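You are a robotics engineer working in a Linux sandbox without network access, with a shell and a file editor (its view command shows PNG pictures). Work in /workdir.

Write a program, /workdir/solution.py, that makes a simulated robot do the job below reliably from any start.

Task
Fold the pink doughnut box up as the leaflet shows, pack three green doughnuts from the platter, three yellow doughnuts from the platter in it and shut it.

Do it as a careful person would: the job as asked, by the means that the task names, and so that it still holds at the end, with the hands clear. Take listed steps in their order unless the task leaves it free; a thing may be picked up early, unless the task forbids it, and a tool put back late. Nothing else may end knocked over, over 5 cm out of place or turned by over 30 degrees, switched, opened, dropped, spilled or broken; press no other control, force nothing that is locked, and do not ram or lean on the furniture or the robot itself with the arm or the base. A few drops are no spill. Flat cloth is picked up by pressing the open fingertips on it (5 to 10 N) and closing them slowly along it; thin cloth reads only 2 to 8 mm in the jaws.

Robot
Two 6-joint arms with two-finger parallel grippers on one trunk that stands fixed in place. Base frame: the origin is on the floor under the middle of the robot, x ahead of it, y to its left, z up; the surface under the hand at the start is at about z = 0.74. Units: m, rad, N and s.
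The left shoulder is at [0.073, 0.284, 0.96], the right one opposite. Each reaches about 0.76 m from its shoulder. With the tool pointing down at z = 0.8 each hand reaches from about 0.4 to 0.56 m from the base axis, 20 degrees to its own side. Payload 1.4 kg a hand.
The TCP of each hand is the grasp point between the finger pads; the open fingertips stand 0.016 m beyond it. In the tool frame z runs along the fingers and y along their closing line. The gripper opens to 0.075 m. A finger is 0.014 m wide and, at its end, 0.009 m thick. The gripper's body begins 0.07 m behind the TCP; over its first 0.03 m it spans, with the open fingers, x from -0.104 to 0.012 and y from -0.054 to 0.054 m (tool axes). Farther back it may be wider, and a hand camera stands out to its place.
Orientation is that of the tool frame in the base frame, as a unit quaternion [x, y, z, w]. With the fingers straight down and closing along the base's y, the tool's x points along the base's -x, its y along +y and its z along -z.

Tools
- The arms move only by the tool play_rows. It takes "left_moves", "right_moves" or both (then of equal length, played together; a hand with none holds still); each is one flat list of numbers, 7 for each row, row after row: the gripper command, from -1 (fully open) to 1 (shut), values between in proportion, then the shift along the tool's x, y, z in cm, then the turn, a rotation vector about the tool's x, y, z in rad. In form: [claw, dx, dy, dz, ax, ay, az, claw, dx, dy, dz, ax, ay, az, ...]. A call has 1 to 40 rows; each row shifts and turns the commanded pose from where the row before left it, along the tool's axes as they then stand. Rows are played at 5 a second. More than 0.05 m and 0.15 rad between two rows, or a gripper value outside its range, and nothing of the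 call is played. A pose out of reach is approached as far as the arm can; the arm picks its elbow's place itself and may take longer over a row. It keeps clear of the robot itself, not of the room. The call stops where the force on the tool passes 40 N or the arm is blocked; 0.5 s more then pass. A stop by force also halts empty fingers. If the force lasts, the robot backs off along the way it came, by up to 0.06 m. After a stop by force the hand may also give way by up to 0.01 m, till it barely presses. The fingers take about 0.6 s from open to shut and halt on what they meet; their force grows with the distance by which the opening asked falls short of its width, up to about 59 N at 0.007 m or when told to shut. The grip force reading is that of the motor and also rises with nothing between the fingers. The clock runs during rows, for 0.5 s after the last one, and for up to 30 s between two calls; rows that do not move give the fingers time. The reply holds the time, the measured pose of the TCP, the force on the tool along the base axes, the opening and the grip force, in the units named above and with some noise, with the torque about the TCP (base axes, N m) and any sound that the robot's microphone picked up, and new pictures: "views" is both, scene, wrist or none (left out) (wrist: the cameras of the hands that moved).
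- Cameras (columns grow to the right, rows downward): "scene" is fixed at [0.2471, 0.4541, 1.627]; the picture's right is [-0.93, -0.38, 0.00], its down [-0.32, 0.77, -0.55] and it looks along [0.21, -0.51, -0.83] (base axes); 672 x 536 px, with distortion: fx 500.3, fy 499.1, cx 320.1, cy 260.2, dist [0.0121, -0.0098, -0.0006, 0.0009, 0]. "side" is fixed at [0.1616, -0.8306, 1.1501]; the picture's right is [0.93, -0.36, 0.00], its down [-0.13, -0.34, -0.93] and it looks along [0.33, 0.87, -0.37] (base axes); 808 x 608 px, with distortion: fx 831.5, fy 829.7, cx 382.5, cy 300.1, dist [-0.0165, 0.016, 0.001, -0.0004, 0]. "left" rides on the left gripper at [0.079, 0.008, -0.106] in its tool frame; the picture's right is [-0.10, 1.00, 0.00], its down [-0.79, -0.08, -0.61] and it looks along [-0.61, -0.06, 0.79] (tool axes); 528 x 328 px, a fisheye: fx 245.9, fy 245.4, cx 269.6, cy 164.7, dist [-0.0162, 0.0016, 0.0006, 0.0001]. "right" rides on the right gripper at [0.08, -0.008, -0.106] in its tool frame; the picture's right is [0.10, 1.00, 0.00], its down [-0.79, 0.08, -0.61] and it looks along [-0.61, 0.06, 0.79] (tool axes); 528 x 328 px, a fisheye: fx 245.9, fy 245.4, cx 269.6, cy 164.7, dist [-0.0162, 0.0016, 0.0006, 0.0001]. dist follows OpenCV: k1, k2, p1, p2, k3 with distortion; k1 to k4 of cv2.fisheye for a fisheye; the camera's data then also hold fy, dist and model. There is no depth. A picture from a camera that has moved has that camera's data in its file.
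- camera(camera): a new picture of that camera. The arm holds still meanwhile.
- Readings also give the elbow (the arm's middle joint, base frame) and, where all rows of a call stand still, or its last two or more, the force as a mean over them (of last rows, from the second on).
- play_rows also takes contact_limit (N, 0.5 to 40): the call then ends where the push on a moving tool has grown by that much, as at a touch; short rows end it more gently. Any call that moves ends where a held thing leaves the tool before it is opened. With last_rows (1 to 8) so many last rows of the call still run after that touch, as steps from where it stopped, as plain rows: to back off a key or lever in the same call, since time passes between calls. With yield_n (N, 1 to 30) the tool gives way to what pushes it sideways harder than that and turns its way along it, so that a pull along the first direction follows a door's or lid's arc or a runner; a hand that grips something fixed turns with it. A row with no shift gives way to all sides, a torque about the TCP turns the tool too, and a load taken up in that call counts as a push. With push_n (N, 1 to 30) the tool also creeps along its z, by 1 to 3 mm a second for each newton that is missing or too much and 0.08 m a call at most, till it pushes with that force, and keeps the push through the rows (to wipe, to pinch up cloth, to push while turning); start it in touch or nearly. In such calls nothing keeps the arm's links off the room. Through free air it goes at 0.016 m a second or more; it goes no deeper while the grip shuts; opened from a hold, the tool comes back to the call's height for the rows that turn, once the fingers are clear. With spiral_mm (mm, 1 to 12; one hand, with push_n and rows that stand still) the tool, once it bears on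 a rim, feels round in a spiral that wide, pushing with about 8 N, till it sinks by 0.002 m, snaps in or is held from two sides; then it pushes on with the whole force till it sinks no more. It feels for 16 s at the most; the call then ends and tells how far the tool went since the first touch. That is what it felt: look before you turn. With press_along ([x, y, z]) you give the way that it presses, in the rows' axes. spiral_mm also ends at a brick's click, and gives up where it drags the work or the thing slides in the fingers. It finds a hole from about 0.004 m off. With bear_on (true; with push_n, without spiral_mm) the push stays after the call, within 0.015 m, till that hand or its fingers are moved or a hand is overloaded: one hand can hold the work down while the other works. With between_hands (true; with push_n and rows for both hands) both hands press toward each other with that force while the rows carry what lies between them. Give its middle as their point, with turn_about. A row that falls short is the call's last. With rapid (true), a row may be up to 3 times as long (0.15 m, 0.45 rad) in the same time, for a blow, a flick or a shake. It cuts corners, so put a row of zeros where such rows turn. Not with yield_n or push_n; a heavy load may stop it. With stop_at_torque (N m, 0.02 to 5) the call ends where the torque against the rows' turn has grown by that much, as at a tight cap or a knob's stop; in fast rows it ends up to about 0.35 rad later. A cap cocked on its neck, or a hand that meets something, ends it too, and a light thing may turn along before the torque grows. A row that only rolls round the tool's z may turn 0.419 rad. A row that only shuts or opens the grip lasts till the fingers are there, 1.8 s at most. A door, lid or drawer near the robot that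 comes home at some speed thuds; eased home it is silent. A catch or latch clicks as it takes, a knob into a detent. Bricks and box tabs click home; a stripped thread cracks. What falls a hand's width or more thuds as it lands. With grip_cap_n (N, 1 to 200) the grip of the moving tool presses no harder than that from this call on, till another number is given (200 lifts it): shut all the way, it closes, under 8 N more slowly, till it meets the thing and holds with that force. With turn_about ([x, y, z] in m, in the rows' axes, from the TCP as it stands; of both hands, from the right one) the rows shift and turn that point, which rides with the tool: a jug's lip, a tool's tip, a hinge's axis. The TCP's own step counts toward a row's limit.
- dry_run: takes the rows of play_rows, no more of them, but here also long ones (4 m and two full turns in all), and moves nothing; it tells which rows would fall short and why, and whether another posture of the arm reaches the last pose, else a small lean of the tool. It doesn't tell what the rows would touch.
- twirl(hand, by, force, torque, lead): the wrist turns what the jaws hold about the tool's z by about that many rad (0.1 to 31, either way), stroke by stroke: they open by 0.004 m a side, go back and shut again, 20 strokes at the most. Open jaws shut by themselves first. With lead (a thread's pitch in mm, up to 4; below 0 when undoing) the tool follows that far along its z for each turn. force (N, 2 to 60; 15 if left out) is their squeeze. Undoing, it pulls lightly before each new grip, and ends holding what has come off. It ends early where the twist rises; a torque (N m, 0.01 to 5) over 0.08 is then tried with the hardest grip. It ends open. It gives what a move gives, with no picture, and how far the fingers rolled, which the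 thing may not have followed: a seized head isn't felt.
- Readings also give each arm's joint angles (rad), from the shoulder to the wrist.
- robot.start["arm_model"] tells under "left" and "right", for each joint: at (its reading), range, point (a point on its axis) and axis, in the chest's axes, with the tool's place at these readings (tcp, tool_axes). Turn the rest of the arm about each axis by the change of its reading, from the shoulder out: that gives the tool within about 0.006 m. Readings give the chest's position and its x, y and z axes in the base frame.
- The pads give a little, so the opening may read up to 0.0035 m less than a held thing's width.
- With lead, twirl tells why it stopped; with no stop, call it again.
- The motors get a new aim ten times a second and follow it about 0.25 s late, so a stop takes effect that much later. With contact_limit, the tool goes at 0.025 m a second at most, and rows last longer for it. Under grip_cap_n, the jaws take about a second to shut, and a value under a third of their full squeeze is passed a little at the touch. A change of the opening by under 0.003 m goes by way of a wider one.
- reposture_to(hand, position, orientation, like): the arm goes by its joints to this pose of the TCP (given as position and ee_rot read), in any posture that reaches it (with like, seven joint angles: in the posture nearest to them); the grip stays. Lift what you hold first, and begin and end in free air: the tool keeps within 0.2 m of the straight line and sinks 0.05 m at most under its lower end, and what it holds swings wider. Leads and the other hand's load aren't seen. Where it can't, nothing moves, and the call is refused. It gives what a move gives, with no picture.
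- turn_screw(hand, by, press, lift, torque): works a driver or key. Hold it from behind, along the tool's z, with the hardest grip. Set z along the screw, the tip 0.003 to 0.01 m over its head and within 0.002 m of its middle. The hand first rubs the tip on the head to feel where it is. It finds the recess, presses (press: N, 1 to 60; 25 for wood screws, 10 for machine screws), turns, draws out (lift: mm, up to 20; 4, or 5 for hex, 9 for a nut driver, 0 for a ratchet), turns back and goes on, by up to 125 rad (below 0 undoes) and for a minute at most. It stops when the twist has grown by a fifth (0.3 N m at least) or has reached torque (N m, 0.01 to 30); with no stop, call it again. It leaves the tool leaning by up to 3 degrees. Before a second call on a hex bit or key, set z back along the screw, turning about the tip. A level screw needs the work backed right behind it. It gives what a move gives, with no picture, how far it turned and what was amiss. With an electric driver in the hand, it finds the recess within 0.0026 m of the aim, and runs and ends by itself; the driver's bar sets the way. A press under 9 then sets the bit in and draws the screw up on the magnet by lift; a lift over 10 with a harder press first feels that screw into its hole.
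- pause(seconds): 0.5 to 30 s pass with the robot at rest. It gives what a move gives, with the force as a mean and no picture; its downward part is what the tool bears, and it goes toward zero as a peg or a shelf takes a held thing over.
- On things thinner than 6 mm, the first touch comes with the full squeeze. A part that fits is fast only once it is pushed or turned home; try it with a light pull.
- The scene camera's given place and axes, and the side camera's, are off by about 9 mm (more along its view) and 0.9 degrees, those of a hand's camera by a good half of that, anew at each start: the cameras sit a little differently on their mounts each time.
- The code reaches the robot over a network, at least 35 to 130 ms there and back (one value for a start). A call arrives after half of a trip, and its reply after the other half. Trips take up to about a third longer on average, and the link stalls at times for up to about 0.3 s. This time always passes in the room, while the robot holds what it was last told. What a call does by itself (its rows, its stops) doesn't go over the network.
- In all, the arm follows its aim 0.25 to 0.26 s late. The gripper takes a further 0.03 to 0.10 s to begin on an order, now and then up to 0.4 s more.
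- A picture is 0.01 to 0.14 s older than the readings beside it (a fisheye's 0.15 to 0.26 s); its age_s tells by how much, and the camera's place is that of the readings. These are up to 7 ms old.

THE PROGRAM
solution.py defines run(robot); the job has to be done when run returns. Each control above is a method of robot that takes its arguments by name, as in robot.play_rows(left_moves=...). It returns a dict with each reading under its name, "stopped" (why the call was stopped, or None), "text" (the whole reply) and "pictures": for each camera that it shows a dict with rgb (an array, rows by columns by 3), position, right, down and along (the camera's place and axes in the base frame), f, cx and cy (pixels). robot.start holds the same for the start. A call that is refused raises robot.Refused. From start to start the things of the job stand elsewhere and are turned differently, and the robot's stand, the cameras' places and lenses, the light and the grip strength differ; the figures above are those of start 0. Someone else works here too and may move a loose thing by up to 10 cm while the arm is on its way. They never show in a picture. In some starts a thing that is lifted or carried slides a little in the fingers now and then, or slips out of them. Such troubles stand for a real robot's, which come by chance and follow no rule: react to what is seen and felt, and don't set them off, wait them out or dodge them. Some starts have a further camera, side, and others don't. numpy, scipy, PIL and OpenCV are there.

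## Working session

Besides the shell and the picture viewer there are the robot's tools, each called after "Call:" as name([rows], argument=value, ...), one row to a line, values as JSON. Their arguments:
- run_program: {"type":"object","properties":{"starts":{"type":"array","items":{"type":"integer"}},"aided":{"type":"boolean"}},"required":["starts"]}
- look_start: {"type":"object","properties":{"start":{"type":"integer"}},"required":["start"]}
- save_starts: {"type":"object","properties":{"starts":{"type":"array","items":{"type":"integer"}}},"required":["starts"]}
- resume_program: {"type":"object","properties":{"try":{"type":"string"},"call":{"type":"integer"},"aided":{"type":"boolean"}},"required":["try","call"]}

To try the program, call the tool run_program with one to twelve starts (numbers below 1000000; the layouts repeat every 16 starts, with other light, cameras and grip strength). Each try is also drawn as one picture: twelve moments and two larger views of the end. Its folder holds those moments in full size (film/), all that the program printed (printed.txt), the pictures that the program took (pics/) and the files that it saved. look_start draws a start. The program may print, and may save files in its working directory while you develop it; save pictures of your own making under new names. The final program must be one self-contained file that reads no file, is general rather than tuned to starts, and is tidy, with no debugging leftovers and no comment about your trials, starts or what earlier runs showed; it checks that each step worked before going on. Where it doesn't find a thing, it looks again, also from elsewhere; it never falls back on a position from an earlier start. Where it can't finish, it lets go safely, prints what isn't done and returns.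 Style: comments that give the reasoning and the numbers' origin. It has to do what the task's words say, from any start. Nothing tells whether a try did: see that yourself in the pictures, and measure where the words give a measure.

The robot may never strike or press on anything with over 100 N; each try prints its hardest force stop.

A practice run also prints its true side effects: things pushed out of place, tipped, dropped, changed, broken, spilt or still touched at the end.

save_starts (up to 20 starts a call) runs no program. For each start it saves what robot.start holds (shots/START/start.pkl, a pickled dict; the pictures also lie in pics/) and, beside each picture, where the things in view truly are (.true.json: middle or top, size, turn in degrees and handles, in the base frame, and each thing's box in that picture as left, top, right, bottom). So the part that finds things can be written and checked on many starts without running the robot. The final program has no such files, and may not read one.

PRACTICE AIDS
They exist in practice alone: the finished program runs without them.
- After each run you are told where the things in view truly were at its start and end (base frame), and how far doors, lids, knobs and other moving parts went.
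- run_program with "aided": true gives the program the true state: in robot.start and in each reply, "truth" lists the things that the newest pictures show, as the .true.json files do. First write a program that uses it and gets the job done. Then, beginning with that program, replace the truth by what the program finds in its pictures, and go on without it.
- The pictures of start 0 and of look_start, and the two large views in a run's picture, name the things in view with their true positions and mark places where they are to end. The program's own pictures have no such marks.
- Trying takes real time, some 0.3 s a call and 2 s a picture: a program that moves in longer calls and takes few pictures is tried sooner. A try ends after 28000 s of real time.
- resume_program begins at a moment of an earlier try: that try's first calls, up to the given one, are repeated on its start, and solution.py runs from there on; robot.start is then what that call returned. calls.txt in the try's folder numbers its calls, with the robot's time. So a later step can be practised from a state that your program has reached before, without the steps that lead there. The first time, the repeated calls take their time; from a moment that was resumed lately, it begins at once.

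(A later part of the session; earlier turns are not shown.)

```bash
cd /workdir; cat src/d_arm.py src/e_room.py src/f_rig.py
```

```text
# ----------------------------------------------------------------------------- the arms

JOINTS = [0, 1, 3, 4, 5, 6]  # the third reading is a dummy
# N m per rad of lag, and the lag (rad) that dry friction leaves, both measured by pressing on the table.
STIFFNESS = np.array([80.0, 80, 80, 10, 10, 10])
FRICTION = np.array([0.004, 0.013, 0.011, 0.008, 0.007, 0.006])
OPEN = 0.075
# What calibration may find, as typical value and spread: 6 zero offsets of the joints (rad),
# their give under load (rad per N m), and shift and turn of the camera on its mount.
TYPICAL = np.r_[np.zeros(6), 0, 0.0015, 0.0005, 0.005, 0.005, 0, np.zeros(6)]
SPREAD = np.r_[[0.04] * 6, 1e-5, 0.0006, 0.0006, 0.003, 0.003, 1e-5, [0.004] * 3, [0.006] * 3]


def hand_points(width):
    """Points of the fingers and the camera in the tool's frame, as measured on pictures of the other hand.
    A finger's outer flank flares by 22 degrees; its edge on the camera's side is straight, the other runs out in a fin."""
    points = [(x, y, -0.09) for x in (0.06, 0.1) for y in (-0.025, 0.025)]
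    for s in np.arange(0, 0.072, 0.004):
        thick, fin = np.clip(0.002 + 0.4 * s, 0.009, 0.026), -np.interp(s, (0, 0.046, 0.071), (0.007, 0.04, 0.1))
        section = ((0.007, 0), (0.007, thick), (-0.007, thick), (fin, 0.009), (fin, 0), (fin / 2, 0))
        points += [(x, side * (width / 2 + y), 0.016 - s) for x, y in section for side in (-1, 1)]
    return np.array(points)


class Step:
    """A pose for the tool, with the opening to ask for and a force (N) to exert at a point, in the world's axes."""

    def __init__(self, T, width=None, force=(0, 0, 0), point=None):
        self.T, self.width = T, width
        force = np.asarray(force, float)
        lever = np.zeros(3) if point is None else point - T[:3, 3]
        self.wrench = np.r_[force, np.cross(lever, force)]

    def moved(self, M):
        step = Step(M @ self.T, self.width)
        step.wrench = (self.wrench.reshape(2, 3) @ M[:3, :3].T).ravel()
        return step


class Arm:
    def __init__(self, hand, start):
        self.hand = hand
        model, chest = start["arm_model"][hand], np.array(start["chest position"])
        self.zero, self.range = np.array(model["at"])[JOINTS], np.array(model["range"])[JOINTS]
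        self.points, self.axes = np.array(model["point"])[JOINTS] + chest, unit(np.array(model["axis"])[JOINTS])
        U, _, V = np.linalg.svd(np.array(model["tool_axes"]).T)
        self.home = pose(np.array(model["tcp"]) + chest, U @ V)
        self.mount = inv(self.home) @ View(start["pictures"][hand]).T
        self.fitted = TYPICAL.copy()
        self.asked, self.adrift = OPEN, False
        self.read(start)
        self.restart()

    def read(self, reply):
        self.q = np.array(reply[self.hand + "_joint angles"])[JOINTS]
        self.width, self.squeeze = reply[self.hand + "_grip_width"], reply[self.hand + "_grasp_force"]

    def restart(self):
        """After a stop the robot commands the pose that the arm has."""
        self.aim, self.command = self.q.copy(), self.q.copy()
        self.lead, self.wrench = np.zeros(6), np.zeros(6)

    def chain(self, q):
        """Tool pose, and a point and the axis of each joint, as the motors reckon them."""
        T, points, axes = np.eye(4), np.empty((6, 3)), np.empty((6, 3))
        for i in range(6):
            points[i], axes[i] = T[:3, :3] @ self.points[i] + T[:3, 3], T[:3, :3] @ self.axes[i]
            T = T @ turn_about(self.points[i], self.axes[i], q[i] - self.zero[i])
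        return T @ self.home, points, axes

    def torques(self, q, wrench):
        T, points, axes = self.chain(q)
        return np.cross(axes, T[:3, 3] - points) @ wrench[:3] + axes @ wrench[3:]

    def weight(self, q):
        """Gravity's torque on the joints, from rough masses of the links (kg)."""
        T, P, A = self.chain(q)
        centres = np.array([(P[1] + P[2]) / 2, (P[2] + P[3]) / 2, (P[3] + P[4]) / 2, P[5], P[5] + 0.05 * T[:3, 2]])
        masses = np.triu(np.ones((6, 5)), -1) * [1.2, 1.0, 0.45, 0.4, 0.7]
        moments = masses @ centres - masses.sum(1)[:, None] * P
        return -9.81 * (moments[:, 1] * A[:, 0] - moments[:, 0] * A[:, 1])

    def error(self, q, wrench=np.zeros(6), fitted=None):
        """What the joints' true angles differ by from their readings."""
        fitted = self.fitted if fitted is None else fitted
        return fitted[:6] + fitted[6:12] * (self.weight(q) - self.torques(q, wrench))

    def pose(self, q=None):
        """Where the tool truly is now, or would be at the readings q."""
        q = self.q if q is None else q
        return self.chain(q + self.error(q, self.wrench))[0]

    def camera(self, q):
        return self.pose(q) @ self.mount @ nudge(self.fitted[12:])

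    def solve(self, T, q=None, wrench=np.zeros(6)):
        """Readings at which the tool truly has the pose T, and the miss (m) left by the joints' limits."""
        q = self.guess(T) if q is None else q
        low, high = self.range[:, 0] + 0.02, self.range[:, 1] - 0.02
        for i in range(25):
            if i < 3 or i % 4 == 0:
                error = self.error(q, wrench)
            now, points, axes = self.chain(q + error)
            miss = np.r_[T[:3, 3] - now[:3, 3], 0.2 * rotvec(T[:3, :3] @ now[:3, :3].T)]
            if np.linalg.norm(miss) < 5e-5:
                break
            J = np.r_[np.cross(axes, now[:3, 3] - points).T, 0.2 * axes.T]
            change = np.linalg.solve(J.T @ J + 1e-4 * np.eye(6), J.T @ miss)
            J[:, ((q <= low) & (change < 0)) | ((q >= high) & (change > 0))] = 0
            change = np.linalg.solve(J.T @ J + 1e-4 * np.eye(6), J.T @ miss)
            q = np.clip(q + change * min(1, 0.4 / (np.abs(change).max() + 1e-9)), low, high)
        return q, np.linalg.norm(miss)

    def margin(self, steps):
        """The least room (rad) that the joints have left along the steps; below 0 if a pose is out of reach."""
        q, least = None, 0.25
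        for step in steps:
            q, miss = self.solve(step.T, q, step.wrench)
            command = q + self.torques(q, step.wrench) / STIFFNESS
            room = min((command - self.range[:, 0]).min(), (self.range[:, 1] - command).min())
            least = min(least, room if miss < 0.0005 else -miss)
        return least

    def choose(self, options, plan):
        """The option whose steps, plan(option), suit the arm best (the first of equals), and its margin."""
        margins = [self.margin(plan(option)) for option in options]
        return options[int(np.argmax(margins))], max(margins)

    def guess(self, T):
        """An elbow-up posture that faces the pose, to start the solver from."""
        heading = np.arctan2(*(T[:3, 3] - 0.15 * T[:3, 2] - self.points[0])[1::-1])
        q = np.array([-heading, 0.7, 1.2, 1.1, np.pi / 2, 0.0])
        level = self.chain(q)[0]
        q[5] = np.clip(np.arctan2(level[:3, 1] @ T[:3, 0], level[:3, 0] @ T[:3, 0]) * (self.axes[5] @ self.home[:3, 2]),
                       *self.range[5])
        return q

    def row(self, q, wrench):
        """The row that leads the joints to q. They are springs with friction, so the command runs ahead."""
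        self.lead = np.clip(self.lead + 3 * (q - self.aim), -FRICTION, FRICTION)
        command = q + self.lead + self.torques(q, wrench) / STIFFNESS
        command = np.clip(command, self.range[:, 0] + 0.004, self.range[:, 1] - 0.004)
        rows, before = [], self.chain(self.command)[0]
        after = self.chain(command)[0]
        change = inv(before) @ after
        count = int(max(np.linalg.norm(change[:3, 3]) / 0.049, np.linalg.norm(rotvec(change[:3, :3])) / 0.148)) + 1
        for k in range(count):
            change = inv(blend(before, after, k / count)) @ blend(before, after, (k + 1) / count)
            rows.append([1 - 2 * self.asked / OPEN, *(100 * change[:3, 3]), *rotvec(change[:3, :3])])
        self.aim, self.command, self.wrench = q, command, wrench
        return rows

    def rows_to(self, q):
        """Rows for a move through free air, straight in the joints, so that none meets its limit."""
        begin, A, B = self.aim, self.chain(self.aim)[0], self.chain(q)[0]
        count = int(max(np.linalg.norm(A[:3, 3] - B[:3, 3]) / 0.035, np.linalg.norm(rotvec(A[:3, :3].T @ B[:3, :3])) / 0.12,
                        np.abs(q - begin).max() / 0.14)) + 1
        return [r for k in range(count) for r in self.row(begin + (q - begin) * (k + 1) / count, np.zeros(6))]

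    def rows_along(self, steps, pace):
        """Rows through the steps in straight lines, `pace` metres a row."""
        rows, A = [], self.pose(self.aim)
        for step in steps:
            before = self.wrench
            count = int(max(np.linalg.norm(step.T[:3, 3] - A[:3, 3]) / pace, np.linalg.norm(step.wrench - before) / 5,
                            np.linalg.norm(rotvec(A[:3, :3].T @ step.T[:3, :3])) / 0.12)) + 1
            # The opening changes in one go, since a change under 3 mm would loosen the jaws on the way.
            if step.width is not None:
                self.asked = float(np.clip(step.width, 0, OPEN))
            for k in range(1, count + 1):
                wrench = before + (step.wrench - before) * k / count
                rows += self.row(self.solve(blend(A, step.T, k / count), self.aim, wrench)[0], wrench)
            A = step.T
        return rows

    def holds_card(self):
        """Shut on the card, the jaws read 2 to 3 mm; shut on nothing, 0.1."""
        return 0.0008 < self.width < 0.007

    def tips(self):
        return apply(self.pose(), (0, 0, 0.015))


# ----------------------------------------------------------------------------- the table

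class Room:
    """The free part of the table: from its edge at x = front to the leaflet at x = back, left of the platter."""

    def __init__(self, views, box):
        cell = 0.004
        xs, ys = np.arange(0.1, 0.85, cell), np.arange(0.08, 0.62, cell)
        ground = np.stack([*np.meshgrid(xs, ys, indexing="ij"), np.full((len(xs), len(ys)), box.z)], -1)
        seen, dark, marked = np.zeros((3, len(xs), len(ys)))
        for view in views:
            clear = np.zeros(view.light.shape, np.uint8)
            cv2.circle(clear, tuple(view.centre.astype(int).tolist()), int(view.focal[0]), 1, -1)
            hand = view.project(hand_points(view.width + 0.01)[4:], view.arm.mount)
            hand = np.r_[hand, hand + (0, len(clear)), hand - (0, 12)]
            cv2.fillConvexPoly(clear, cv2.convexHull(hand.astype(np.int32)), 0)
            uv = view.project(ground)
            valid = view.sample(cv2.erode(clear, np.ones((9, 9), np.uint8)).astype(float), uv) > 0.99
            # Print and rims are sharp; shadows and the table's grain are not.
            contrast = np.abs(view.light / (cv2.GaussianBlur(view.light, (0, 0), 3) + 1) - 1)
            seen += valid
            dark += valid & (view.sample(view.light, uv) < 1.35 * view.dark)
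            marked += valid * view.sample(cv2.blur(np.float32(contrast > 0.08), (5, 5)), uv)
        bare = box.clearance(ground) > 0.012
        off = (dark > 0.6 * seen) & (xs[:, None] < box.place[0])
        off = cv2.erode(off.astype(np.uint8), np.ones((3, 3), np.uint8)) > 0
        taken = (cv2.blur(marked * bare / np.maximum(seen, 1), (3, 9)) > 0.06) & (xs[:, None] > box.place[0] + 0.1)
        fronts = [xs[column].max() + 1.5 * cell for column in off.T if column.any()]
        backs = [xs[column].min() for column in taken.T if column.any()]
        if len(fronts) < 20:
            raise Failed("the table's edge was not found")
        self.front = float(np.median(fronts))
        self.back = float(np.percentile(backs + [xs[-1]] * (len(ys) - len(backs)), 8))
        self.rim = None

    def add_platter(self, doughnuts):
        """The platter, 0.25 by 0.17 m, lies evenly round its two rows of three."""
        places = np.array([d.place for d in doughnuts])
        centre = places.mean(0)
        along = np.linalg.svd(places - centre)[2][0]
        outline = [(x, s * 0.082) for x in np.arange(-0.12, 0.121, 0.005) for s in (-1, 1)]
        outline += [(s * 0.122, y) for y in np.arange(-0.08, 0.081, 0.005) for s in (-1, 1)]
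        self.rim = centre - 0.005 * UP + np.array(outline) @ np.array([along, np.cross(UP, along)])

    @property
    def platter_y(self):
        return self.rim[:, 1].max()


# ----------------------------------------------------------------------------- the robot as a whole

class Rig:
    """Both arms with their cameras, and what is known of the box, the doughnuts and the table."""

    def __init__(self, robot):
        self.robot, self.reply = robot, robot.start
        self.left, self.right = Arm("left", robot.start), Arm("right", robot.start)
        self.box = self.room = None
        self.locked = set()  # creases that other panels hold fast
        self.doughnuts, self.clicks = [], 0

    # ---- moving

    def take(self, reply):
        self.reply = reply
        self.left.read(reply)
        self.right.read(reply)
        self.clicks += sum(line.count("click") for line in reply["text"].splitlines() if line.startswith("heard"))

    def send(self, rows, rest=0, picture=False, **options):
        """Play rows (per arm), then stand still for `rest` rows. True if all of them were played."""
        count = max(len(r) for r in rows.values()) + max(rest, 2 * picture)
        for arm, own in rows.items():
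            own += [[1 - 2 * arm.asked / OPEN] + [0] * 6] * (count - len(own))
        for first in range(0, count, 40):
            moves = {arm.hand + "_moves": [float(x) for row in own[first:first + 40] for x in row] for arm, own in rows.items()}
            self.take(self.robot.play_rows(**moves, views="wrist" if picture and first + 40 >= count else "none", **options))
            if self.reply["stopped"] or "as far as the arm can" in self.reply["text"]:
                for arm in rows:
                    arm.restart()
                    arm.adrift = True
                return False
        return True

    def resync(self, arm):
        """Rows are relative, and a stop leaves the command known only roughly: in free air, name it outright."""
        if arm.adrift:
            T = arm.chain(arm.command)[0]
            try:
                self.take(self.robot.reposture_to(hand=arm.hand, position=T[:3, 3].tolist(), like=np.insert(arm.q, 2, 0).tolist(),
                                                  orientation=Rotation.from_matrix(T[:3, :3]).as_quat().tolist()))
            except self.robot.Refused:
                return
            arm.aim, arm.lead, arm.adrift = arm.q.copy(), np.zeros(6), False

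    def move(self, arm, steps, pace=0.012, **options):
        return self.send({arm: arm.rows_along(steps, pace)}, **options)

    def goto(self, arm, step, **options):
        """Through free air to the step's pose, over whatever of the box is in the way."""
        self.resync(arm)
        arm.asked = step.width
        A, B = arm.pose(arm.aim), step.T
        way = [arm.solve(B)[0]]
        if self.box is not None and gap(A, pose((*B[:2, 3], A[2, 3]), B[:3, :3])) > 0.045:
            edges = self.box.edge_points()
            passed = np.linalg.norm(edges[:, None, :2] - np.linspace(A[:2, 3], B[:2, 3], 12), axis=-1).min(1) < 0.11
            top = max(self.box.z + 0.11, edges[passed, 2].max(initial=0) + 0.05)
            way = [arm.solve(pose((*T[:2, 3], top), T[:3, :3]), q)[0] for T, q in ((A, arm.aim), (B, way[0])) if T[2, 3] < top - 0.01] + way
        return self.send({arm: [row for q in way for row in arm.rows_to(q)]}, **options)

    def park(self, arm):
        """Out of the other arm's way, and clear of the box and the platter."""
        spot = (0.27, 0.47, 0.97) if arm is self.left else (0.27, -0.34, 0.94)
        if np.linalg.norm(arm.tips() - spot) > 0.04:
            self.goto(arm, Step(placed(spot, hand_down(0)), OPEN))

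    def approach(self, arm, step):
        """Go to a stroke's first step and look from there."""
        before = self.box
        if not self.goto(arm, step, picture=True) or not self.look(arm) or gap(before.T, self.box.T) > 0.025:
            raise Again

    def withdraw(self, arm, steps, finished=True, **options):
        """Play a stroke's way out; from its nearest step, if the stroke was not finished."""
        first = 0 if finished else int(np.argmin([gap(arm.pose(), step.T) for step in steps]))
        if not self.move(arm, steps[first:], pace=0.02, picture=True, **options):
            self.let_go(arm)

    def let_go(self, arm):
        """Loosen the jaws, draw the fingers back and lift them."""
        T = arm.pose()
        back = T @ pose((0, 0, -0.03))
        self.move(arm, [Step(T, min(OPEN, arm.width + 0.015))], rest=3, grip_cap_n=200)
        self.move(arm, [Step(back), Step(pose(0.06 * UP) @ back)])

    # ---- looking

    def view(self, arm):
        """A hand camera's picture, with the camera where calibration puts it."""
        if arm.hand not in (self.reply.get("pictures") or {}):
            self.reply = dict(self.reply, **self.robot.camera(camera=arm.hand))
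        view = View(self.reply["pictures"][arm.hand])
        view.T, view.arm, view.q, view.width = arm.camera(arm.q), arm, arm.q.copy(), arm.width
        return view

    def lookout(self, arm, spot, turn=0.0, height=0.14):
        """A step that puts the camera over the spot, or as near to that as the arm reaches with ease."""
        base = arm.points[0, :2]
        heading = np.degrees(np.arctan2(*(spot[:2] - base)[::-1]))
        p = spot[:2] + 0.04 * np.array([cos(heading + turn), sin(heading + turn)])
        p = base + unit(p - base) * np.clip(np.linalg.norm(p - base), 0.27, 0.48)
        return Step(placed((*p, max(spot[2], self.box.z) + height), hand_down(heading + turn)), OPEN)

    def look(self, arm, ranges=(), drift=0.015):
        """Find the box anew, and measure the creases in `ranges` (name: bounds of its angle).
        True if that worked from where the hand is, False if it had to look from elsewhere."""
        ranges = dict(ranges)
        loose = {name: 8 if "ear" in name else 4 for name, a in self.box.angle.items() if abs(a) > 3 and name not in self.locked}
        panel = next(iter(ranges), "bottom")
        spot = apply(self.box.frames()[panel], PANELS[panel].outline.mean(0))
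        for other in (None, (0, 0.12), (70, 0.14), (-70, 0.14), (0, 0.21)):
            if other:
                self.goto(arm, self.lookout(arm, spot, *other), picture=True)
            box, share, doubt = follow(self.view(arm), self.box, loose, ranges, drift)
            if share > 0.5 and all(doubt[name] < 3 for name in ranges):
                self.box = box
                return not other
        raise Failed("the box could not be made out")

    def see_doughnuts(self, view, height=MIDDLE):
        """Bring the list of doughnuts up to date: one that should show in this picture but doesn't has gone."""
        found, eye = find_doughnuts(view, self.box.z + height), view.T[:3, 3]
        turns = np.arange(0, 360, 30)
        for known in self.doughnuts:
            ring = known.place + 0.02 * np.c_[cos(turns), sin(turns), 0 * turns] + 0.008 * UP
            shows = (view.sample(view.light, view.project(ring)) > view.dark).all()
            shows &= (first_hit(self.box.frames(), eye, unit(ring - eye)) > np.linalg.norm(ring - eye, axis=1)).all()
            shows &= np.linalg.norm((known.place - eye)[:2]) < eye[2] - known.place[2]
            if not shows and all(np.linalg.norm(d.place - known.place) > 0.04 for d in found):
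                found.append(known)
        self.doughnuts = found

    # ---- calibration

    def calibrate(self):
        """Find the blank and use it as a target: its outline tells where a hand camera truly is.
        Returns the pictures taken, or None if they disagree, as when the blank was moved meanwhile."""
        left, right = self.left, self.right
        self.box, self.sightings = None, []
        self.send({left: left.rows_to(left.solve(placed((0.27, 0.3, 0.94), hand_down(0)))[0]),
                   right: right.rows_to(right.solve(placed((0.27, -0.34, 0.94), hand_down(0)))[0])})
        for y in (0.2, 0.35, 0.05):
            self.goto(left, Step(placed((0.27, y, 0.95), hand_down(0)), OPEN), picture=True)
            view = self.view(left)
            place, match = search_box(view, Box((0.4, 0.2, 0)), np.radians(np.arange(-180, 180, 4)))
            if match > 0.4:
                self.box = Box(place)
                if self.sight(view):
                    break
        else:
            return None
        # Heading of the camera, distance and height of the fingertips from the spot looked at, lean and its heading.
        for arm, plan in ((left, ((60, 0.10, 0.15, 20, 120), (100, 0.12, 0.10, 0, 0), (10, 0.05, 0.08, 30, 0),
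                                  (-50, 0.10, 0.14, 25, -120), (-85, 0.14, 0.10, 0, 0), (-20, -0.03, 0.12, 10, 30))),
                          (right, ((70, 0.27, 0.17, 5, 40), (110, 0.20, 0.10, 30, 130), (50, 0.20, 0.12, 30, 10),
                                   (90, 0.16, 0.08, 10, 50)))):
            for heading, distance, height, lean, towards in plan:
                spot = apply(self.box.T, (0, 0.06 if arm is left else 0, height))
                p = spot - distance * np.array([cos(heading), sin(heading), 0])
                offset = p[:2] - arm.points[0, :2]
                p[:2] = arm.points[0, :2] + unit(offset) * np.clip(np.linalg.norm(offset), 0.24, 0.46)
                p[0] = np.clip(p[0], 0.27, self.box.place[0] + 0.06)
                self.goto(arm, Step(placed(p, hand_down(heading, lean, towards)), OPEN), picture=True)
                self.sight(self.view(arm))
            self.park(arm)
        views = [sighting[0] for sighting, misfit in zip(self.sightings, self.misfits) if misfit < 3]
        if sum(v.arm is left for v in views) < 5 or sum(v.arm is right for v in views) < 3:
            return None
        for view in views:
            view.T = view.arm.camera(view.q)
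        return views

    def sight(self, view):
        """Add a picture of the flat blank to the calibration and fit that anew."""
        T, doubt, share = locate_camera(view, self.box)
        if share < 0.6:
            trial = self.box.copy(search_box(view, self.box, self.box.place[2] + np.radians(np.arange(-48, 49, 4)))[0])
            T, doubt, share = locate_camera(view, trial)
            T = self.box.T @ inv(trial.T) @ T
        if share < 0.6:
            return False
        arm = view.arm
        tips = np.array([(0.0059, side * (view.width / 2 + 0.0016), 0.0149) for side in (-1, 1)])  # their visible ends
        seen = view.fingertips(view.project(tips, arm.mount))
        # The arm model itself is good to about a millimetre and 0.2 degrees.
        weight = np.linalg.cholesky(np.linalg.inv(doubt + np.diag([0.0007] * 3 + [0.003] * 3) ** 2)).T
        self.sightings.append((view, inv(self.box.T) @ T, weight, arm.weight(view.q), tips, seen))
        arms = (self.left, self.right)

        def misfit(x):
            fitted = {a: TYPICAL + SPREAD * x[4 + 18 * k:22 + 18 * k] for k, a in enumerate(arms)}
            blank, out = on_table(*x[:3], TABLE + 0.003 * x[3]), [x[3:]]
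            for v, measured, w, load, ends, pixels in self.sightings:
                f = fitted[v.arm]
                mount = v.arm.mount @ nudge(f[12:])
                off = inv(blank @ measured) @ v.arm.chain(v.q + f[:6] + f[6:12] * load)[0] @ mount
                out += [w @ np.r_[off[:3, 3], rotvec(off[:3, :3])], np.nan_to_num(v.project(ends, mount) - pixels).ravel() / 0.7]
            return np.concatenate(out)

        x = np.r_[self.box.place, (self.box.z - TABLE) / 0.003, np.concatenate([(a.fitted - TYPICAL) / SPREAD for a in arms])]
        for softness in (100, 10, 3, 2):
            r, J = jacobian(misfit, x)
            w = 1 / (1 + (r / softness) ** 2)
            x = x - np.linalg.solve(J.T @ (J * w[:, None]), J.T @ (w * r))
        self.box.place, self.box.z = x[:3], TABLE + 0.003 * x[3]
        for k, a in enumerate(arms):
            a.fitted = TYPICAL + SPREAD * x[4 + 18 * k:22 + 18 * k]
        self.misfits = np.sqrt((misfit(x)[37:].reshape(-1, 10)[:, :6] ** 2).mean(1))
        return True
```

```bash
cd /workdir; cat src/g_flap.py src/h_tray.py
```

```text
# ----------------------------------------------------------------------------- folding a flap that lies on the table
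# A crease springs back fully from up to 14.5 degrees. Bent farther and held for some seconds, it keeps 0.645 of the
# rest, so a panel that is to stand by itself must be bent to about 150 degrees. Bending takes 0.28 N m on the short
# creases and 0.42 N m on the long ones, far more than the blank's weight holds down: each stroke presses on the table too.

YIELD = 14.5


def kept(top):
    return 0.645 * (top - YIELD)


class Crease:
    """A hinge as seen along its axis, at one spot: `out` points along the unfolded panel, `up` to where it folds."""

    def __init__(self, box, name, along=0.0, side=1):
        panel = PANELS[name]
        frame = box.frames()[panel.parent]
        self.angle, self.length, self.side = box.angle[name], panel.length, side
        self.origin = apply(frame, panel.hinge + along * panel.axis)
        self.out, self.up, self.axis = (frame[:3, :3] @ v for v in (panel.out, UP, panel.axis))

    def point(self, out, up):
        return self.origin + out * self.out + up * self.up

    def turned(self, angle, along, off=0.0):
        """The point of the panel, folded by `angle`, that lies `along` from the hinge and `off` over its middle."""
        return self.point(along * cos(angle) - off * sin(angle), along * sin(angle) + off * cos(angle))

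    def hand(self, roll):
        """Jaws across the hinge; a positive roll raises the outer finger. `side` tells which finger that is."""
        y = self.side * self.out
        return rot(np.radians(roll) * self.axis) @ np.array([np.cross(y, -self.up), y, -self.up]).T

    def by_inner(self, p, roll, width):
        return placed(p, self.hand(roll), (0, -self.side * width / 2, 0.015))

    def by_outer(self, p, roll, width, depth=0.0):
        return placed(p, self.hand(roll), (0, self.side * width / 2, 0.015 - depth))


def pitched(T, point, degrees):
    """The pose leaned about the jaws' closing line."""
    return turn_about(point, T[:3, 1], np.radians(degrees)) @ T


def pick(arm, options, plan):
    option, margin = arm.choose(options, plan)
    if margin < -0.005:
        raise Failed("a stroke is out of reach")
    return option


def pinch_steps(c, pitch, press, error=np.zeros(3)):
    """The inner finger presses the card down behind the hinge, the outer one squeezes the cut edge,
    and the hand rolls about the inner tip, so that friction lifts the edge to 44 degrees."""
    start = max(0, c.angle)
    rise, run = c.length * sin(start), c.length * cos(start)
    inset = min(0.021, 0.069 - run) - error @ c.out

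    def step(inset, roll, width, force, ask, at, push=0.0, lift=0.0):
        p = c.point(-inset, CARD / 2 + lift + max(0, 0.007 * sin(roll))) + error - (error @ c.out) * c.out
        # Leaning a little puts the pads' corners on the card, which hold best.
        T = pose(0.007 * sin(pitch) * UP) @ pitched(c.by_inner(p, roll, width), p, pitch)
        return Step(T, ask, -force * c.up - push * c.out, p + at * c.out)

    wide, width = min(OPEN, inset + run + 0.008), inset + run - 0.002
    down = [step(inset, -2.5, wide, force, wide, wide / 2, lift=lift) for force, lift in ((0, 0.06), (0, 0.008), (3, 0), (8, 0))]
    grab = [step(inset, -2.5, wide, force, wide, wide / 2) for force in (press / 2 + 4, press - 2, press)]
    grab.append(step(width - run, -2.5, width, press, 0, 0.4 * width))
    lift = []
    for angle in np.arange(start + 4, 45, 4):
        width -= 0.0005
        height, span = c.length * sin(angle) - CARD, np.hypot(width, rise)
        inset = np.sqrt(span ** 2 - height ** 2) - c.length * cos(angle)
        roll = np.degrees(np.arcsin(height / span) - np.arctan2(rise, width))
        late = np.interp(angle, (24, 44), (0, 1))
        force, moment = press * (1 - 0.15 * late), 0.4 * min(1, (angle - start) / 15) * (1 - 0.4 * late)
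        lift.append(step(inset, roll, width, force, 0, -0.004 - moment / force, 3 * cos(roll) ** 4 * (1 - late)))
    wide = min(OPEN, width + 0.02)
    away = [step(inset, roll, wide, 4, wide, 0), step(inset, 0.7 * roll, wide, 0, wide, 0, lift=0.02),
            step(inset + 0.02, 0, wide, 0, wide, 0, lift=0.07)]
    return down, grab, lift, away


def pinch(rig, name, k):
    """Lift a flat flap's edge enough to get a finger under it. Friction barely does it, so each try differs a little."""
    arm = rig.left
    along, pitch, press = ((0, 9, 18), (0, 12, 18), (0.015, 9, 19), (-0.015, 12, 17), (0, 6, 19))[k % 5]

    def plan(side, **more):
        return pinch_steps(Crease(rig.box, name, along, side), pitch, press, **more)

    side = pick(arm, (1, -1) if k % 4 < 2 else (-1, 1), lambda side: [plan(side)[0][-1], plan(side)[2][-1]])
    rig.approach(arm, plan(side)[0][0])
    down = plan(side)[0]
    done = rig.move(arm, down[:2], pace=0.02) and rig.move(arm, down[2:], pace=0.005)
    # Friction holds the tips where they landed, so go on from there.
    _, grab, lift, away = plan(side, error=(arm.tips() - apply(down[-1].T, (0, 0, 0.015))) * done)
    done = done and rig.move(arm, grab, pace=0.02, rest=2, grip_cap_n=11) and rig.move(arm, lift[:1], pace=0.02)
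    done = done and rig.move(arm, lift[1:], pace=0.02, rest=8, grip_cap_n=18)
    if done:
        rig.withdraw(arm, away, grip_cap_n=200)
    else:
        rig.let_go(arm)
    rig.look(arm, {name: (0, 30)})


def fold_steps(c, top, via, drag, to, inside):
    """The jaws close on a flap whose edge is up, which raises it to 90 degrees, and the hand rolls on with it to `top`.
    The box rides along: by the motion `via` first, then by `drag` towards the robot, and in the end it is left at `to`.
    The table bears the hand's push `inside` the hinge."""
    roll = -3 if c.angle < 30 else 0
    depth = min(0.018, c.length * sin(c.angle) - (0 if c.angle < 22 else 0.004))  # of the edge up the outer finger
    force = 0.28 / inside

    def step(angle, roll, width, ask, force=0.0, moment=0.28, off=(0, 0)):
        p = c.turned(angle, c.length, -CARD / 2) + off[0] * c.out + off[1] * c.up
        return Step(c.by_outer(p, roll, width, depth), ask, -force * c.up, c.point(-moment / max(force, 1), 0))

    def clamped(angle, force, moment):
        shift = pose((-drag * np.interp(angle, (96, top - 8), (0, 1)), 0, 0))
        return step(angle, angle - 90, CARD, 0, force, moment).moved(shift @ via)

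    width = min(0.062, (CARD + depth * cos(c.angle - roll)) / sin(c.angle - roll))
    wide = min(OPEN, width + 0.016)
    close = [step(c.angle, roll, wide, wide, off=(0.008, 0.06)), step(c.angle, roll, wide, wide, off=(0.008, 0.004)),
             step(c.angle, roll, wide, wide, force * (c.angle < 22), 0, (0.008, 0))]
    for w in np.linspace(width, CARD, max(1, int((width - CARD) / 0.0033)) + 1):
        angle = roll + np.degrees(np.arctan2(depth, w) + np.arcsin(min(1, CARD / np.hypot(w, depth))))
        # Ask for just so much less as gives the squeeze that bends the crease (8400 N a metre).
        close.append(step(angle, roll, w, max(0, w - min(0.007, 0.55 / np.hypot(w, depth) / 8400)), force))
    close[-1].width = 0
    # Past 138 degrees a side's ears meet the blank, which takes more.
    bend = [clamped(a, force, 0.28 + 0.005 * max(0, a - 138)) for a in np.linspace(90, top, 2 + int((top - 90) / 5))]
    rest = kept(top) + 2
    away = [clamped(a, force / 2, 0.1) for a in np.linspace(top, max(rest, 88), 2 + int((top - 88) / 6))[1:]]
    away += [s.moved(to) for s in (step(max(rest, 88), max(rest, 88) - 90, CARD, 0), step(rest, 0, 0.03, 0.03, off=(0.013, 0.002)),
                                   step(rest, 0, 0.03, 0.03, off=(0.013, 0.07)))]
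    return close, bend, away


def fold(rig, name, top, via=None, to=None, along=0.0):
    arm = rig.left

    def plan(side, drag):
        box = rig.box
        c, there = Crease(box, name, along, side), box.motion(box.place if via is None else via)
        overhang = rig.room.front + 0.02 - (apply(there, c.origin)[0] - drag)
        return fold_steps(c, top, there, drag, box.motion(box.place if to is None else to), max(0.08, overhang))

    # Rolled towards the robot, the wrist only reaches close to it: there the box has to come along.
    for drag in np.arange(0, 0.2, 0.01):
        side, margin = arm.choose((1, -1), lambda side: plan(side, drag)[0][2:3] + plan(side, drag)[1][::-3][::-1])
        if margin > 0.05:
            break
    else:
        raise Failed(f"the {name} is out of reach")
    rig.approach(arm, plan(side, drag)[0][0])
    close, bend, away = plan(side, drag)
    if rig.move(arm, close[1:3]) and rig.move(arm, close[3:], pace=0.02, rest=1) and arm.holds_card():
        rig.withdraw(arm, away, rig.move(arm, bend, pace=0.02, rest=40))
        # Pressed on the blank, a side's ears are bent back a little.
        ears = {ear: -15 for ear in HINGES if PANELS[ear].parent == name and abs(rig.box.angle[ear]) < 5}
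        rig.box = rig.box.copy(to, {name: kept(top), **ears})
    else:
        rig.let_go(arm)
    rig.look(arm, {name: (0, 100)})


def slide(rig, dx):
    """Drag the flat blank under the open fingertips, which grip it better (0.6) than the table does (0.35)."""
    def plan(yaw):
        R, p, shift = hand_down(rig.box.yaw + yaw), apply(rig.box.T, (0, 0, CARD)), np.array([dx, 0, 0])
        press, pull = -6 * UP, 2.3 * unit(shift)
        way = ((0.07 * UP, 0 * UP), (0.008 * UP, 0 * UP), (0, press), (0, press + pull), (shift, press + pull), (shift, press),
               (shift + 0.004 * UP, 0 * UP), (shift + 0.07 * UP, 0 * UP))
        return [Step(placed(p + d, R), 0.06, force, p + d) for d, force in way]

    yaw = pick(rig.left, (0, 90, -90), plan)
    rig.approach(rig.left, plan(yaw)[0])
    steps = plan(yaw)
    rig.withdraw(rig.left, steps[-2:], rig.move(rig.left, steps[1:-2]))
    rig.box.place[0] += dx
    rig.look(rig.left)


def carry(rig, place, tolerance=0.015, by=None):
    """Pull the box to that place by a side that stands; this also sets that side upright."""
    arm, goal = rig.left, on_table(*place, rig.box.z)

    def plan(option):
        name, side = option
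        c, there = Crease(rig.box, name, 0, side), rig.box.motion(place)
        leans = 0.04 * cos(c.angle)

        def step(ask, out=0.0, up=0.0):
            return Step(placed(c.point(out, c.length - 0.022 + up), c.hand(0)), ask)

        return ([step(0.04, leans, 0.06), step(0.04, leans), step(0, leans), step(0, leans / 2), step(0)],
                [step(0, up=0.002), step(0, up=0.002).moved(there), step(0).moved(there)],
                [s.moved(there) for s in (step(0.04, leans / 2), step(0.04, leans), step(0.04, leans, 0.06))])

    def attempt(_):
        # Upright and nearer than 0.27 m, the hand would come too close to the robot's body.
        options = [(name, side) for name in ([by] if by else ["far side", "near side"]) for side in (1, -1)
                   if rig.box.angle[name] > 60 and min(part[0].T[0, 3] for part in plan((name, side))) > 0.27]
        option = pick(arm, options, lambda option: [part[-1] for part in plan(option)])
        rig.approach(arm, plan(option)[0][0])
        take, pull, away = plan(option)
        if rig.move(arm, take[1:], rest=1) and arm.holds_card() and rig.move(arm, pull):
            rig.withdraw(arm, away)
            rig.box = rig.box.copy(place)
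            righted.append(option[0])
        else:
            rig.let_go(arm)
        rig.look(arm)

    righted = [None]
    until(lambda: gap(rig.box.T, goal) < tolerance * (1 + 0.5 * (len(righted) - 1)) and by in righted, attempt, 5,
          "the box could not be moved to where it is worked on")


# ----------------------------------------------------------------------------- ears and walls

def pin(rig, arm, spot, lean, yaw, towards, push=(0, 0, 0)):
    """Hold the bottom down at that spot with the shut fingers and 13 N. Returns the steps that lift them again."""
    def plan():
        box = rig.box
        R, p = hand_down(box.yaw + yaw, lean, box.yaw + towards), apply(box.T, (*spot, CARD + 0.001 + 0.009 * sin(lean)))
        return [Step(placed(p + 0.09 * UP, R), 0), Step(placed(p + 0.006 * UP, R))] + [
            Step(placed(p, R), None, force, p) for force in (-6 * UP, -9 * UP, box.T[:3, :3] @ push - 13 * UP)]

    rig.approach(arm, plan()[0])
    steps = plan()
    rig.move(arm, steps[1:])
    return steps[2::-1]


def behind_front(box, x, y, z, lean, push=0.0):
    """The right hand's shut fingers, leaning in over the platter, with their tips' leading edge at that point of the box."""
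    R = hand_down(box.yaw, lean, box.yaw + 90)
    return Step(placed(apply(box.T, (x, y, z)), R, (0, 0.0085, 0.015)), 0, push * box.T[:3, 1])


def brace(rig, x):
    """Set the right hand's fingers against the front wall, so that the box can't slide or spin that way.
    Returns the steps that take them away."""
    rig.approach(rig.right, behind_front(rig.box, x, -0.11, 0.09, 35))
    rig.move(rig.right, [behind_front(rig.box, x, y, 0.042, 35) for y in (-0.095, -0.0835)])
    return [behind_front(rig.box, x, -0.1, 0.045, 35), behind_front(rig.box, x, -0.15, 0.11, 35)]


def twist_steps(box, name, side, top, lean, sink=0.0):
    """Grip an ear from above and turn it about its upright crease, while its side leans by `lean`.
    The hand presses down and inwards, so that the table's friction keeps the box from turning along."""
    panel = PANELS[name]
    sx, sy = np.sign(panel.hinge[0]), panel.out[1]
    start, stands, rest = max(-8, box.angle[name]), box.angle[panel.parent], kept(top) + 4

    def step(angle, lean, ask, force=0.0, lift=0.0, inside=0.055):
        frame = box.copy(angles={name: angle, panel.parent: lean}).frames()[name]
        p = apply(frame, (sx * (0.132 + lift - sink), sy * 0.117, CARD / 2))
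        y, z = side * frame[:3, 2], -sx * frame[:3, 0]
        return Step(placed(p, np.array([np.cross(y, z), y, z]).T), ask, -force * UP, apply(box.T, (sx * 0.106, sy * (0.079 - inside), 0)))

    wide = 0.035 + 0.05 * sin(start - box.angle[name])
    take = [step(start, stands, wide, lift=0.058), step(start, stands, wide), step(start, stands, 0)]
    turn = [step(start, lean, 0, 4)] + [step(a, lean, 0, 8) for a in np.linspace(start, top, max(3, int((top - start) / 6.3)))]
    away = [step(rest + (top - rest) * f, lean, 0, 2.4 + 4 * f, inside=0.055 * f * f) for f in np.linspace(1, 0, 10)[1:]]
    away += [step(rest, stands, 0), step(rest, stands, 0.025), step(rest, stands, 0.025, lift=0.063)]
    return take, turn, away


def twist(rig, name, top, prop=None):
    """`prop` is where along the front wall the right hand braces the box meanwhile."""
    arm = rig.left

    def plan(side, **more):
        return twist_steps(rig.box, name, side, top, lean, **more)

    # A side that leans outwards presses its ear's foot on the blank less, and suits the wrist on the far side.
    for lean in (88,) if "back" in name else (79, 82, 85) if "far" in name else (83,):
        side, margin = arm.choose((1, -1), lambda side: plan(side)[0][1:2] + plan(side)[1][::-5][::-1])
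        if margin > 0.06:
            break
    if margin < -0.005:
        raise Failed(f"the {name} is out of reach")
    rig.approach(arm, plan(side)[0][0])
    take, _, _ = plan(side)
    box = rig.box
    free = None if prop is None else brace(rig, prop)
    rig.box = box
    if rig.move(arm, take, rest=3) and arm.holds_card():
        _, turn, away = plan(side, sink=(inv(take[-1].T) @ arm.pose())[2, 3])
        rig.withdraw(arm, away, rig.move(arm, turn, pace=0.02, rest=24))
        rig.box.angle[name] = kept(top)
    else:
        rig.let_go(arm)
    rig.look(arm, {name: (-30, 100)})
    if free:
        rig.move(rig.right, free)


def tilt_steps(box, side, top):
    """Take the tray by its near front ear and rock it forwards, so that the table bends the front wall up."""
    c, near = Crease(box, "front wall", 0, side), Crease(box, "near side")
    p, foot = apply(box.T, (-0.075, -0.079, 0.0265)), c.point(0, -CARD / 2)
    under = p - UP * (p[2] - foot[2])

    def step(angle, ask, force=0.0, moment=0.0, lift=0.0):
        T = turn_about(foot, c.axis, -np.radians(angle)) @ placed(p + lift * UP, c.hand(0))
        return Step(T, ask, -force * UP, under + c.out * moment / max(force, 1))

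    take = [step(0, 0.04, lift=0.061), step(0, 0.04), step(0, 0)]
    rock = [step(a, 0, 7, 0.47 * min(1, a / YIELD)) for a in np.linspace(0, top, 2 + int(top / 4))]
    away = [step(a, 0, 3.5, 0.47 * np.interp(a, (kept(top), top), (0.1, 0.6))) for a in np.linspace(top, 0, 8)[1:]]
    # A side rests anywhere within some 10 degrees: leave this one upright.
    upright = turn_about(near.origin, near.axis, np.radians(9)) @ take[-1].T
    away += [step(0, 0, lift=0.002), Step(upright, 0, -4 * UP, p), Step(upright, 0, -4 * UP, p), Step(upright, 0.025),
             step(0, 0.025, lift=0.061)]
    return take, rock, away


def tilt(rig, top=55):
    arm = rig.left
    side = pick(arm, (1, -1), lambda side: tilt_steps(rig.box, side, top)[1][::7])
    rig.approach(arm, tilt_steps(rig.box, side, top)[0][0])
    take, rock, away = tilt_steps(rig.box, side, top)
    if rig.move(arm, take, rest=3) and arm.holds_card():
        rig.withdraw(arm, away, rig.move(arm, rock, pace=0.02, rest=15))
        rig.box.angle["front wall"] = kept(top)
    else:
        rig.let_go(arm)
    rig.look(arm, {"front wall": (0, 45)})


def roll_steps(c, pitch):
    """One finger pushes the front wall upright, its flap on over the ears, which are the fulcrum, and down inside."""
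    def step(p, roll, width, inward=0.0, down=0.0, back=0.0):
        T = placed(p, c.hand(roll), (0, -c.side * (width / 2 + 0.0045), 0.0115))  # by the middle of the inner finger's end
        return Step(pitched(T, p, pitch) @ pose((0, 0, -back)), width, -inward * c.out - down * c.up, p)

    def wall(angle, width, push=0.0, off=0.0, back=0.0):
        roll = np.interp(angle, (45, 85), (-22, -10))
        p = c.turned(angle, 0.101, -CARD / 2) + (0.005 + off - 0.009 * sin(22 + roll)) * c.out - 0.007 * c.up
        return step(p, roll, width, push, 0.3 * push, back)

    steps = [wall(c.angle, 0, off=0.012, back=0.06), wall(c.angle, 0, off=0.012)]
    steps += [wall(a, 0 if a < 72 else 0.06, np.interp(a, (c.angle, 60, 90), (0, 4, 4.2))) for a in np.linspace(c.angle, 90, 12)]
    # The finger's end is round, 6 mm in radius. It slips unless its force stays within 20 degrees of the flap's normal.
    for a in np.linspace(0, 91, 14):
        p = c.point(np.interp(a, (60, 90), (-0.002, 0.003)) - 0.045 * sin(a) + 0.0062 * cos(a), 0.049 + 0.045 * cos(a) + 0.0062 * sin(a))
        way, force = a + np.interp(a, (60, 75), (8, 18)), 8.9 * np.interp(a, (0, 25, 70, 90), (0.5, 1, 1.05, 1.1))
        steps.append(step(p, np.interp(a, (0, 90), (-10, -20)), 0.06, force * cos(way), force * sin(way)))
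    # Then the jaws close, with the outer finger outside the wall, as the inner one presses the flap down.
    for a in np.linspace(8, 66, 9):
        run = 0.039 * cos(a) + 0.0062 * sin(a)
        p = c.point(np.interp(a, (8, 30, 60, 85), (-0.006, -0.004, -0.004, -0.007)) - run, 0.0485 - 0.039 * sin(a) + 0.0062 * cos(a))
        roll = np.interp(a, (8, 55), (-20, 0))
        width = (0.0085 + run) / cos(roll) - 0.0045 + np.interp(a, (8, 25), (0.004, -0.0005))
        steps.append(step(p, roll, width, np.interp(a, (8, 30, 60), (-3, -2, 3)), np.interp(a, (8, 20, 40, 85), (11, 12, 9, 3))))
        if abs(width - steps[-2].width) < 0.0032:
            steps[-1].width = steps[-2].width
    return steps


def latch_steps(c, pitch, width):
    """Squeeze the doubled wall to that width and drag its inner half down, so that the tabs go into their slots."""
    def step(width, z, down=0.0):
        T = pitched(c.by_outer(c.point(0.0005, z), 0, width), c.point(0, z), pitch)
        return Step(T, width, -2 * c.out - down * c.up, c.point(0, 0.03))

    return ([step(0.024, 0.012), step(0.024, 0.023), step(width, 0.023)],
            [step(width, 0.023, 10), step(width, 0.016, 16), step(width, 0.008, 18)],
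            [step(0.026, 0.014), step(0.026, 0.11)])


def roll(rig):
    arm = rig.right

    def plan(option):
        return roll_steps(Crease(rig.box, "front wall", 0, option[0]), option[1])

    side, pitch = option = pick(arm, [(side, pitch) for side in (1, -1) for pitch in (0, 10, -10)], lambda option: plan(option)[1::7])
    free = pin(rig, rig.left, (0, 0.05), 35, -90, -90, push=(0, -3, 0))
    try:
        rig.approach(arm, plan(option)[0])
        steps, c, clicks = plan(option), Crease(rig.box, "front wall", 0, side), rig.clicks
        # The pauses let the arm, which trails its rows, and the creases catch up.
        done = all(rig.move(arm, steps[a:b], rest=1) for a, b in ((0, 14), (14, 21), (21, 25), (25, 28), (28, 30), (30, None)))
        for width in (0.009, 0.008, 0.0065):
            grip, push, away = latch_steps(c, pitch, width)
            done = done and rig.clicks < clicks + 2 and rig.move(arm, grip, rest=5) and rig.move(arm, push, rest=5)
        rig.withdraw(arm, away)
    finally:
        rig.move(rig.left, free)
    rig.box.angle.update({"front wall": 90, "wall top": 80, "inner wall": 100})


def seat(rig):
    """Press on the doubled wall, so that both tabs go right home."""
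    def plan():
        R, p = hand_down(rig.box.yaw, 10, rig.box.yaw + 90), apply(rig.box.T, (0, -0.079, 0.0525))
        return [Step(placed(p + 0.05 * UP, R), 0), Step(placed(p + 0.005 * UP, R)), Step(placed(p, R), None, -12 * UP, p)]

    rig.approach(rig.right, plan()[0])
    steps = plan()
    rig.move(rig.right, steps[1:], rest=5)
    rig.withdraw(rig.right, steps[1::-1])


# ----------------------------------------------------------------------------- back wall and lid

def lift_steps(box, top):
    """Take the lid by its standing flap and swing it up, keeping it taut: the crease farthest from the hand yields."""
    def step(angle, ask, force=0.0, pull=0.0, lift=0.0):
        c = Crease(box.copy(angles={"back wall": angle}), "lid flap", 0.03)
        T = turn_about(c.origin, c.axis, np.radians(-3 * angle / top)) @ placed(c.point(0, 0.018 + lift), c.hand(0))
        return Step(T, ask, force * c.up + pull * c.out, c.origin)

    start, rest = box.angle["back wall"], kept(top)
    return ([step(start, 0.04, lift=0.06), step(start, 0.04), step(start, 0)],
            [step(a, 0, 2.1 * min(1, (a - start) / YIELD), 5) for a in np.linspace(start, top, 10)],
            [step(rest + 8, 0, 1, 3), step(rest, 0), step(rest, 0.04), step(rest, 0.04, lift=0.06)])


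def lift_back(rig):
    arm = rig.left
    rig.approach(arm, lift_steps(rig.box, 52)[0][0])
    take, swing, away = lift_steps(rig.box, 52)
    if rig.move(arm, take, rest=3) and arm.holds_card():
        rig.withdraw(arm, away, rig.move(arm, swing, rest=20))
        rig.box.angle["back wall"] = 17
    else:
        rig.let_go(arm)
    rig.look(arm, {"back wall": (0, 35)}, drift=0.003)


def shove(box, wall, lid, depth, moment=0.0, off=0.0, lift=0.0):
    """The shut fingers' flank, set upright, pushes level against the lid's end from behind; the tips are `depth` below it."""
    end = Crease(box.copy(angles={"back wall": wall, "lid": lid}), "lid flap").point(0.0015, -0.0015)
    y = box.T[:3, 1]
    T = placed(end + (lift - depth) * UP + off * y, Crease(box, "back wall").hand(-22), (0, -0.009, 0.015))
    return Step(T, 0, -moment / (end[2] - box.z) * y, end)


def raise_back(rig):
    """Push the back wall upright and hold it there; it then keeps about half of that."""
    arm, box, start = rig.left, rig.box, rig.box.angle["back wall"]
    rig.goto(arm, shove(box, start, 0, 0.026, off=0.02, lift=0.09))
    steps = [shove(box, start, 0, 0.026, off=0.02)]
    steps += [shove(box, a, 0, np.interp(a, (16, 60), (0.026, 0.018)), np.interp(a, (start, start + 30), (0, 0.42)))
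              for a in np.linspace(start, 90, 12)]
    done = rig.move(arm, steps + [shove(box, 90, 10, 0.018, 0.4)], rest=25)
    away = [shove(box, a, 0, 0.018, np.interp(a, (55, 90), (0, 0.15))) for a in (85, 70, 55, 45)]
    rig.withdraw(arm, away + [shove(box, 45, 0, 0.018, lift=0.09)], done)
    rig.box.angle["back wall"] = 45
    rig.look(arm, {"back wall": (0, 65)}, drift=0.004)


def on_lid(box, lid, moment, drag=0.0, lift=0.0):
    """The shut fingers' tips push on the lid well short of its end, where they can't buckle it, with the back wall upright."""
    c = Crease(box.copy(angles={"back wall": 90, "lid": lid}), "lid flap")
    short = np.interp(lid, (0, 35), (0.022, 0.036))
    p = c.point(-short, -0.0015)
    T = placed(p + lift * UP, Crease(box, "back wall").hand(-22), (0, np.interp(lid, (63, 73), (-0.008, 0.008)), 0.0155))
    return Step(T, 0, moment / (0.152 - short) * (c.up - drag * c.out), p)


def shut(rig):
    """The left hand brings back wall and lid over while the right one holds the box, then tucks the flap in behind the wall."""
    left, right = rig.left, rig.right
    free = brace(rig, 0)
    box, start = rig.box, rig.box.angle["back wall"]
    rig.goto(left, shove(box, start - 5, 0, 0.03, off=0.02, lift=0.1))
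    upright = [shove(box, start - 5, 0, 0.03, off=0.02)]
    upright += [shove(box, a, 0, 0.022, np.interp(a, (start, 90), (0, 0.2))) for a in np.linspace(start, 90, 5)]
    over = [on_lid(box, a, np.interp(a, (0, 14), (0.15, 0.42)), 0.5 * (a < 42)) for a in range(4, 69, 4)]
    strokes = ((left, upright, 1), (left, over[:5], 1), (left, over[5:10], 1), (left, over[10:14], 1),
               (right, [behind_front(box, 0, y, z, 45) for y, z in ((-0.1, 0.045), (-0.105, 0.08))], 0),
               (left, over[14:], 10),
               (right, [behind_front(box, 0, -0.075, 0.078, 45, 1), behind_front(box, 0, -0.064, 0.076, 45, 3)], 3),
               (left, [on_lid(box, a, 0.42) for a in (72, 76, 80)], 3),
               (right, [behind_front(box, 0, y, z, 45) for y, z in ((-0.09, 0.08), (-0.16, 0.12))], 0),
               (left, [on_lid(box, 85, 0.42), on_lid(box, 90, 0.5), on_lid(box, 90, 1.1, -0.2)], 50))
    if all(rig.move(arm, steps, rest=rest) for arm, steps, rest in strokes):
        rig.move(left, [on_lid(box, 90, 0.5), on_lid(box, 90, 0), on_lid(box, 90, 0, lift=0.01)])
        rig.withdraw(left, [on_lid(box, 90, 0, lift=0.14)])
    else:
        rig.move(right, free[1:])
        rig.let_go(left)
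    rig.box.angle.update({"back wall": 90, "lid": 90})
```

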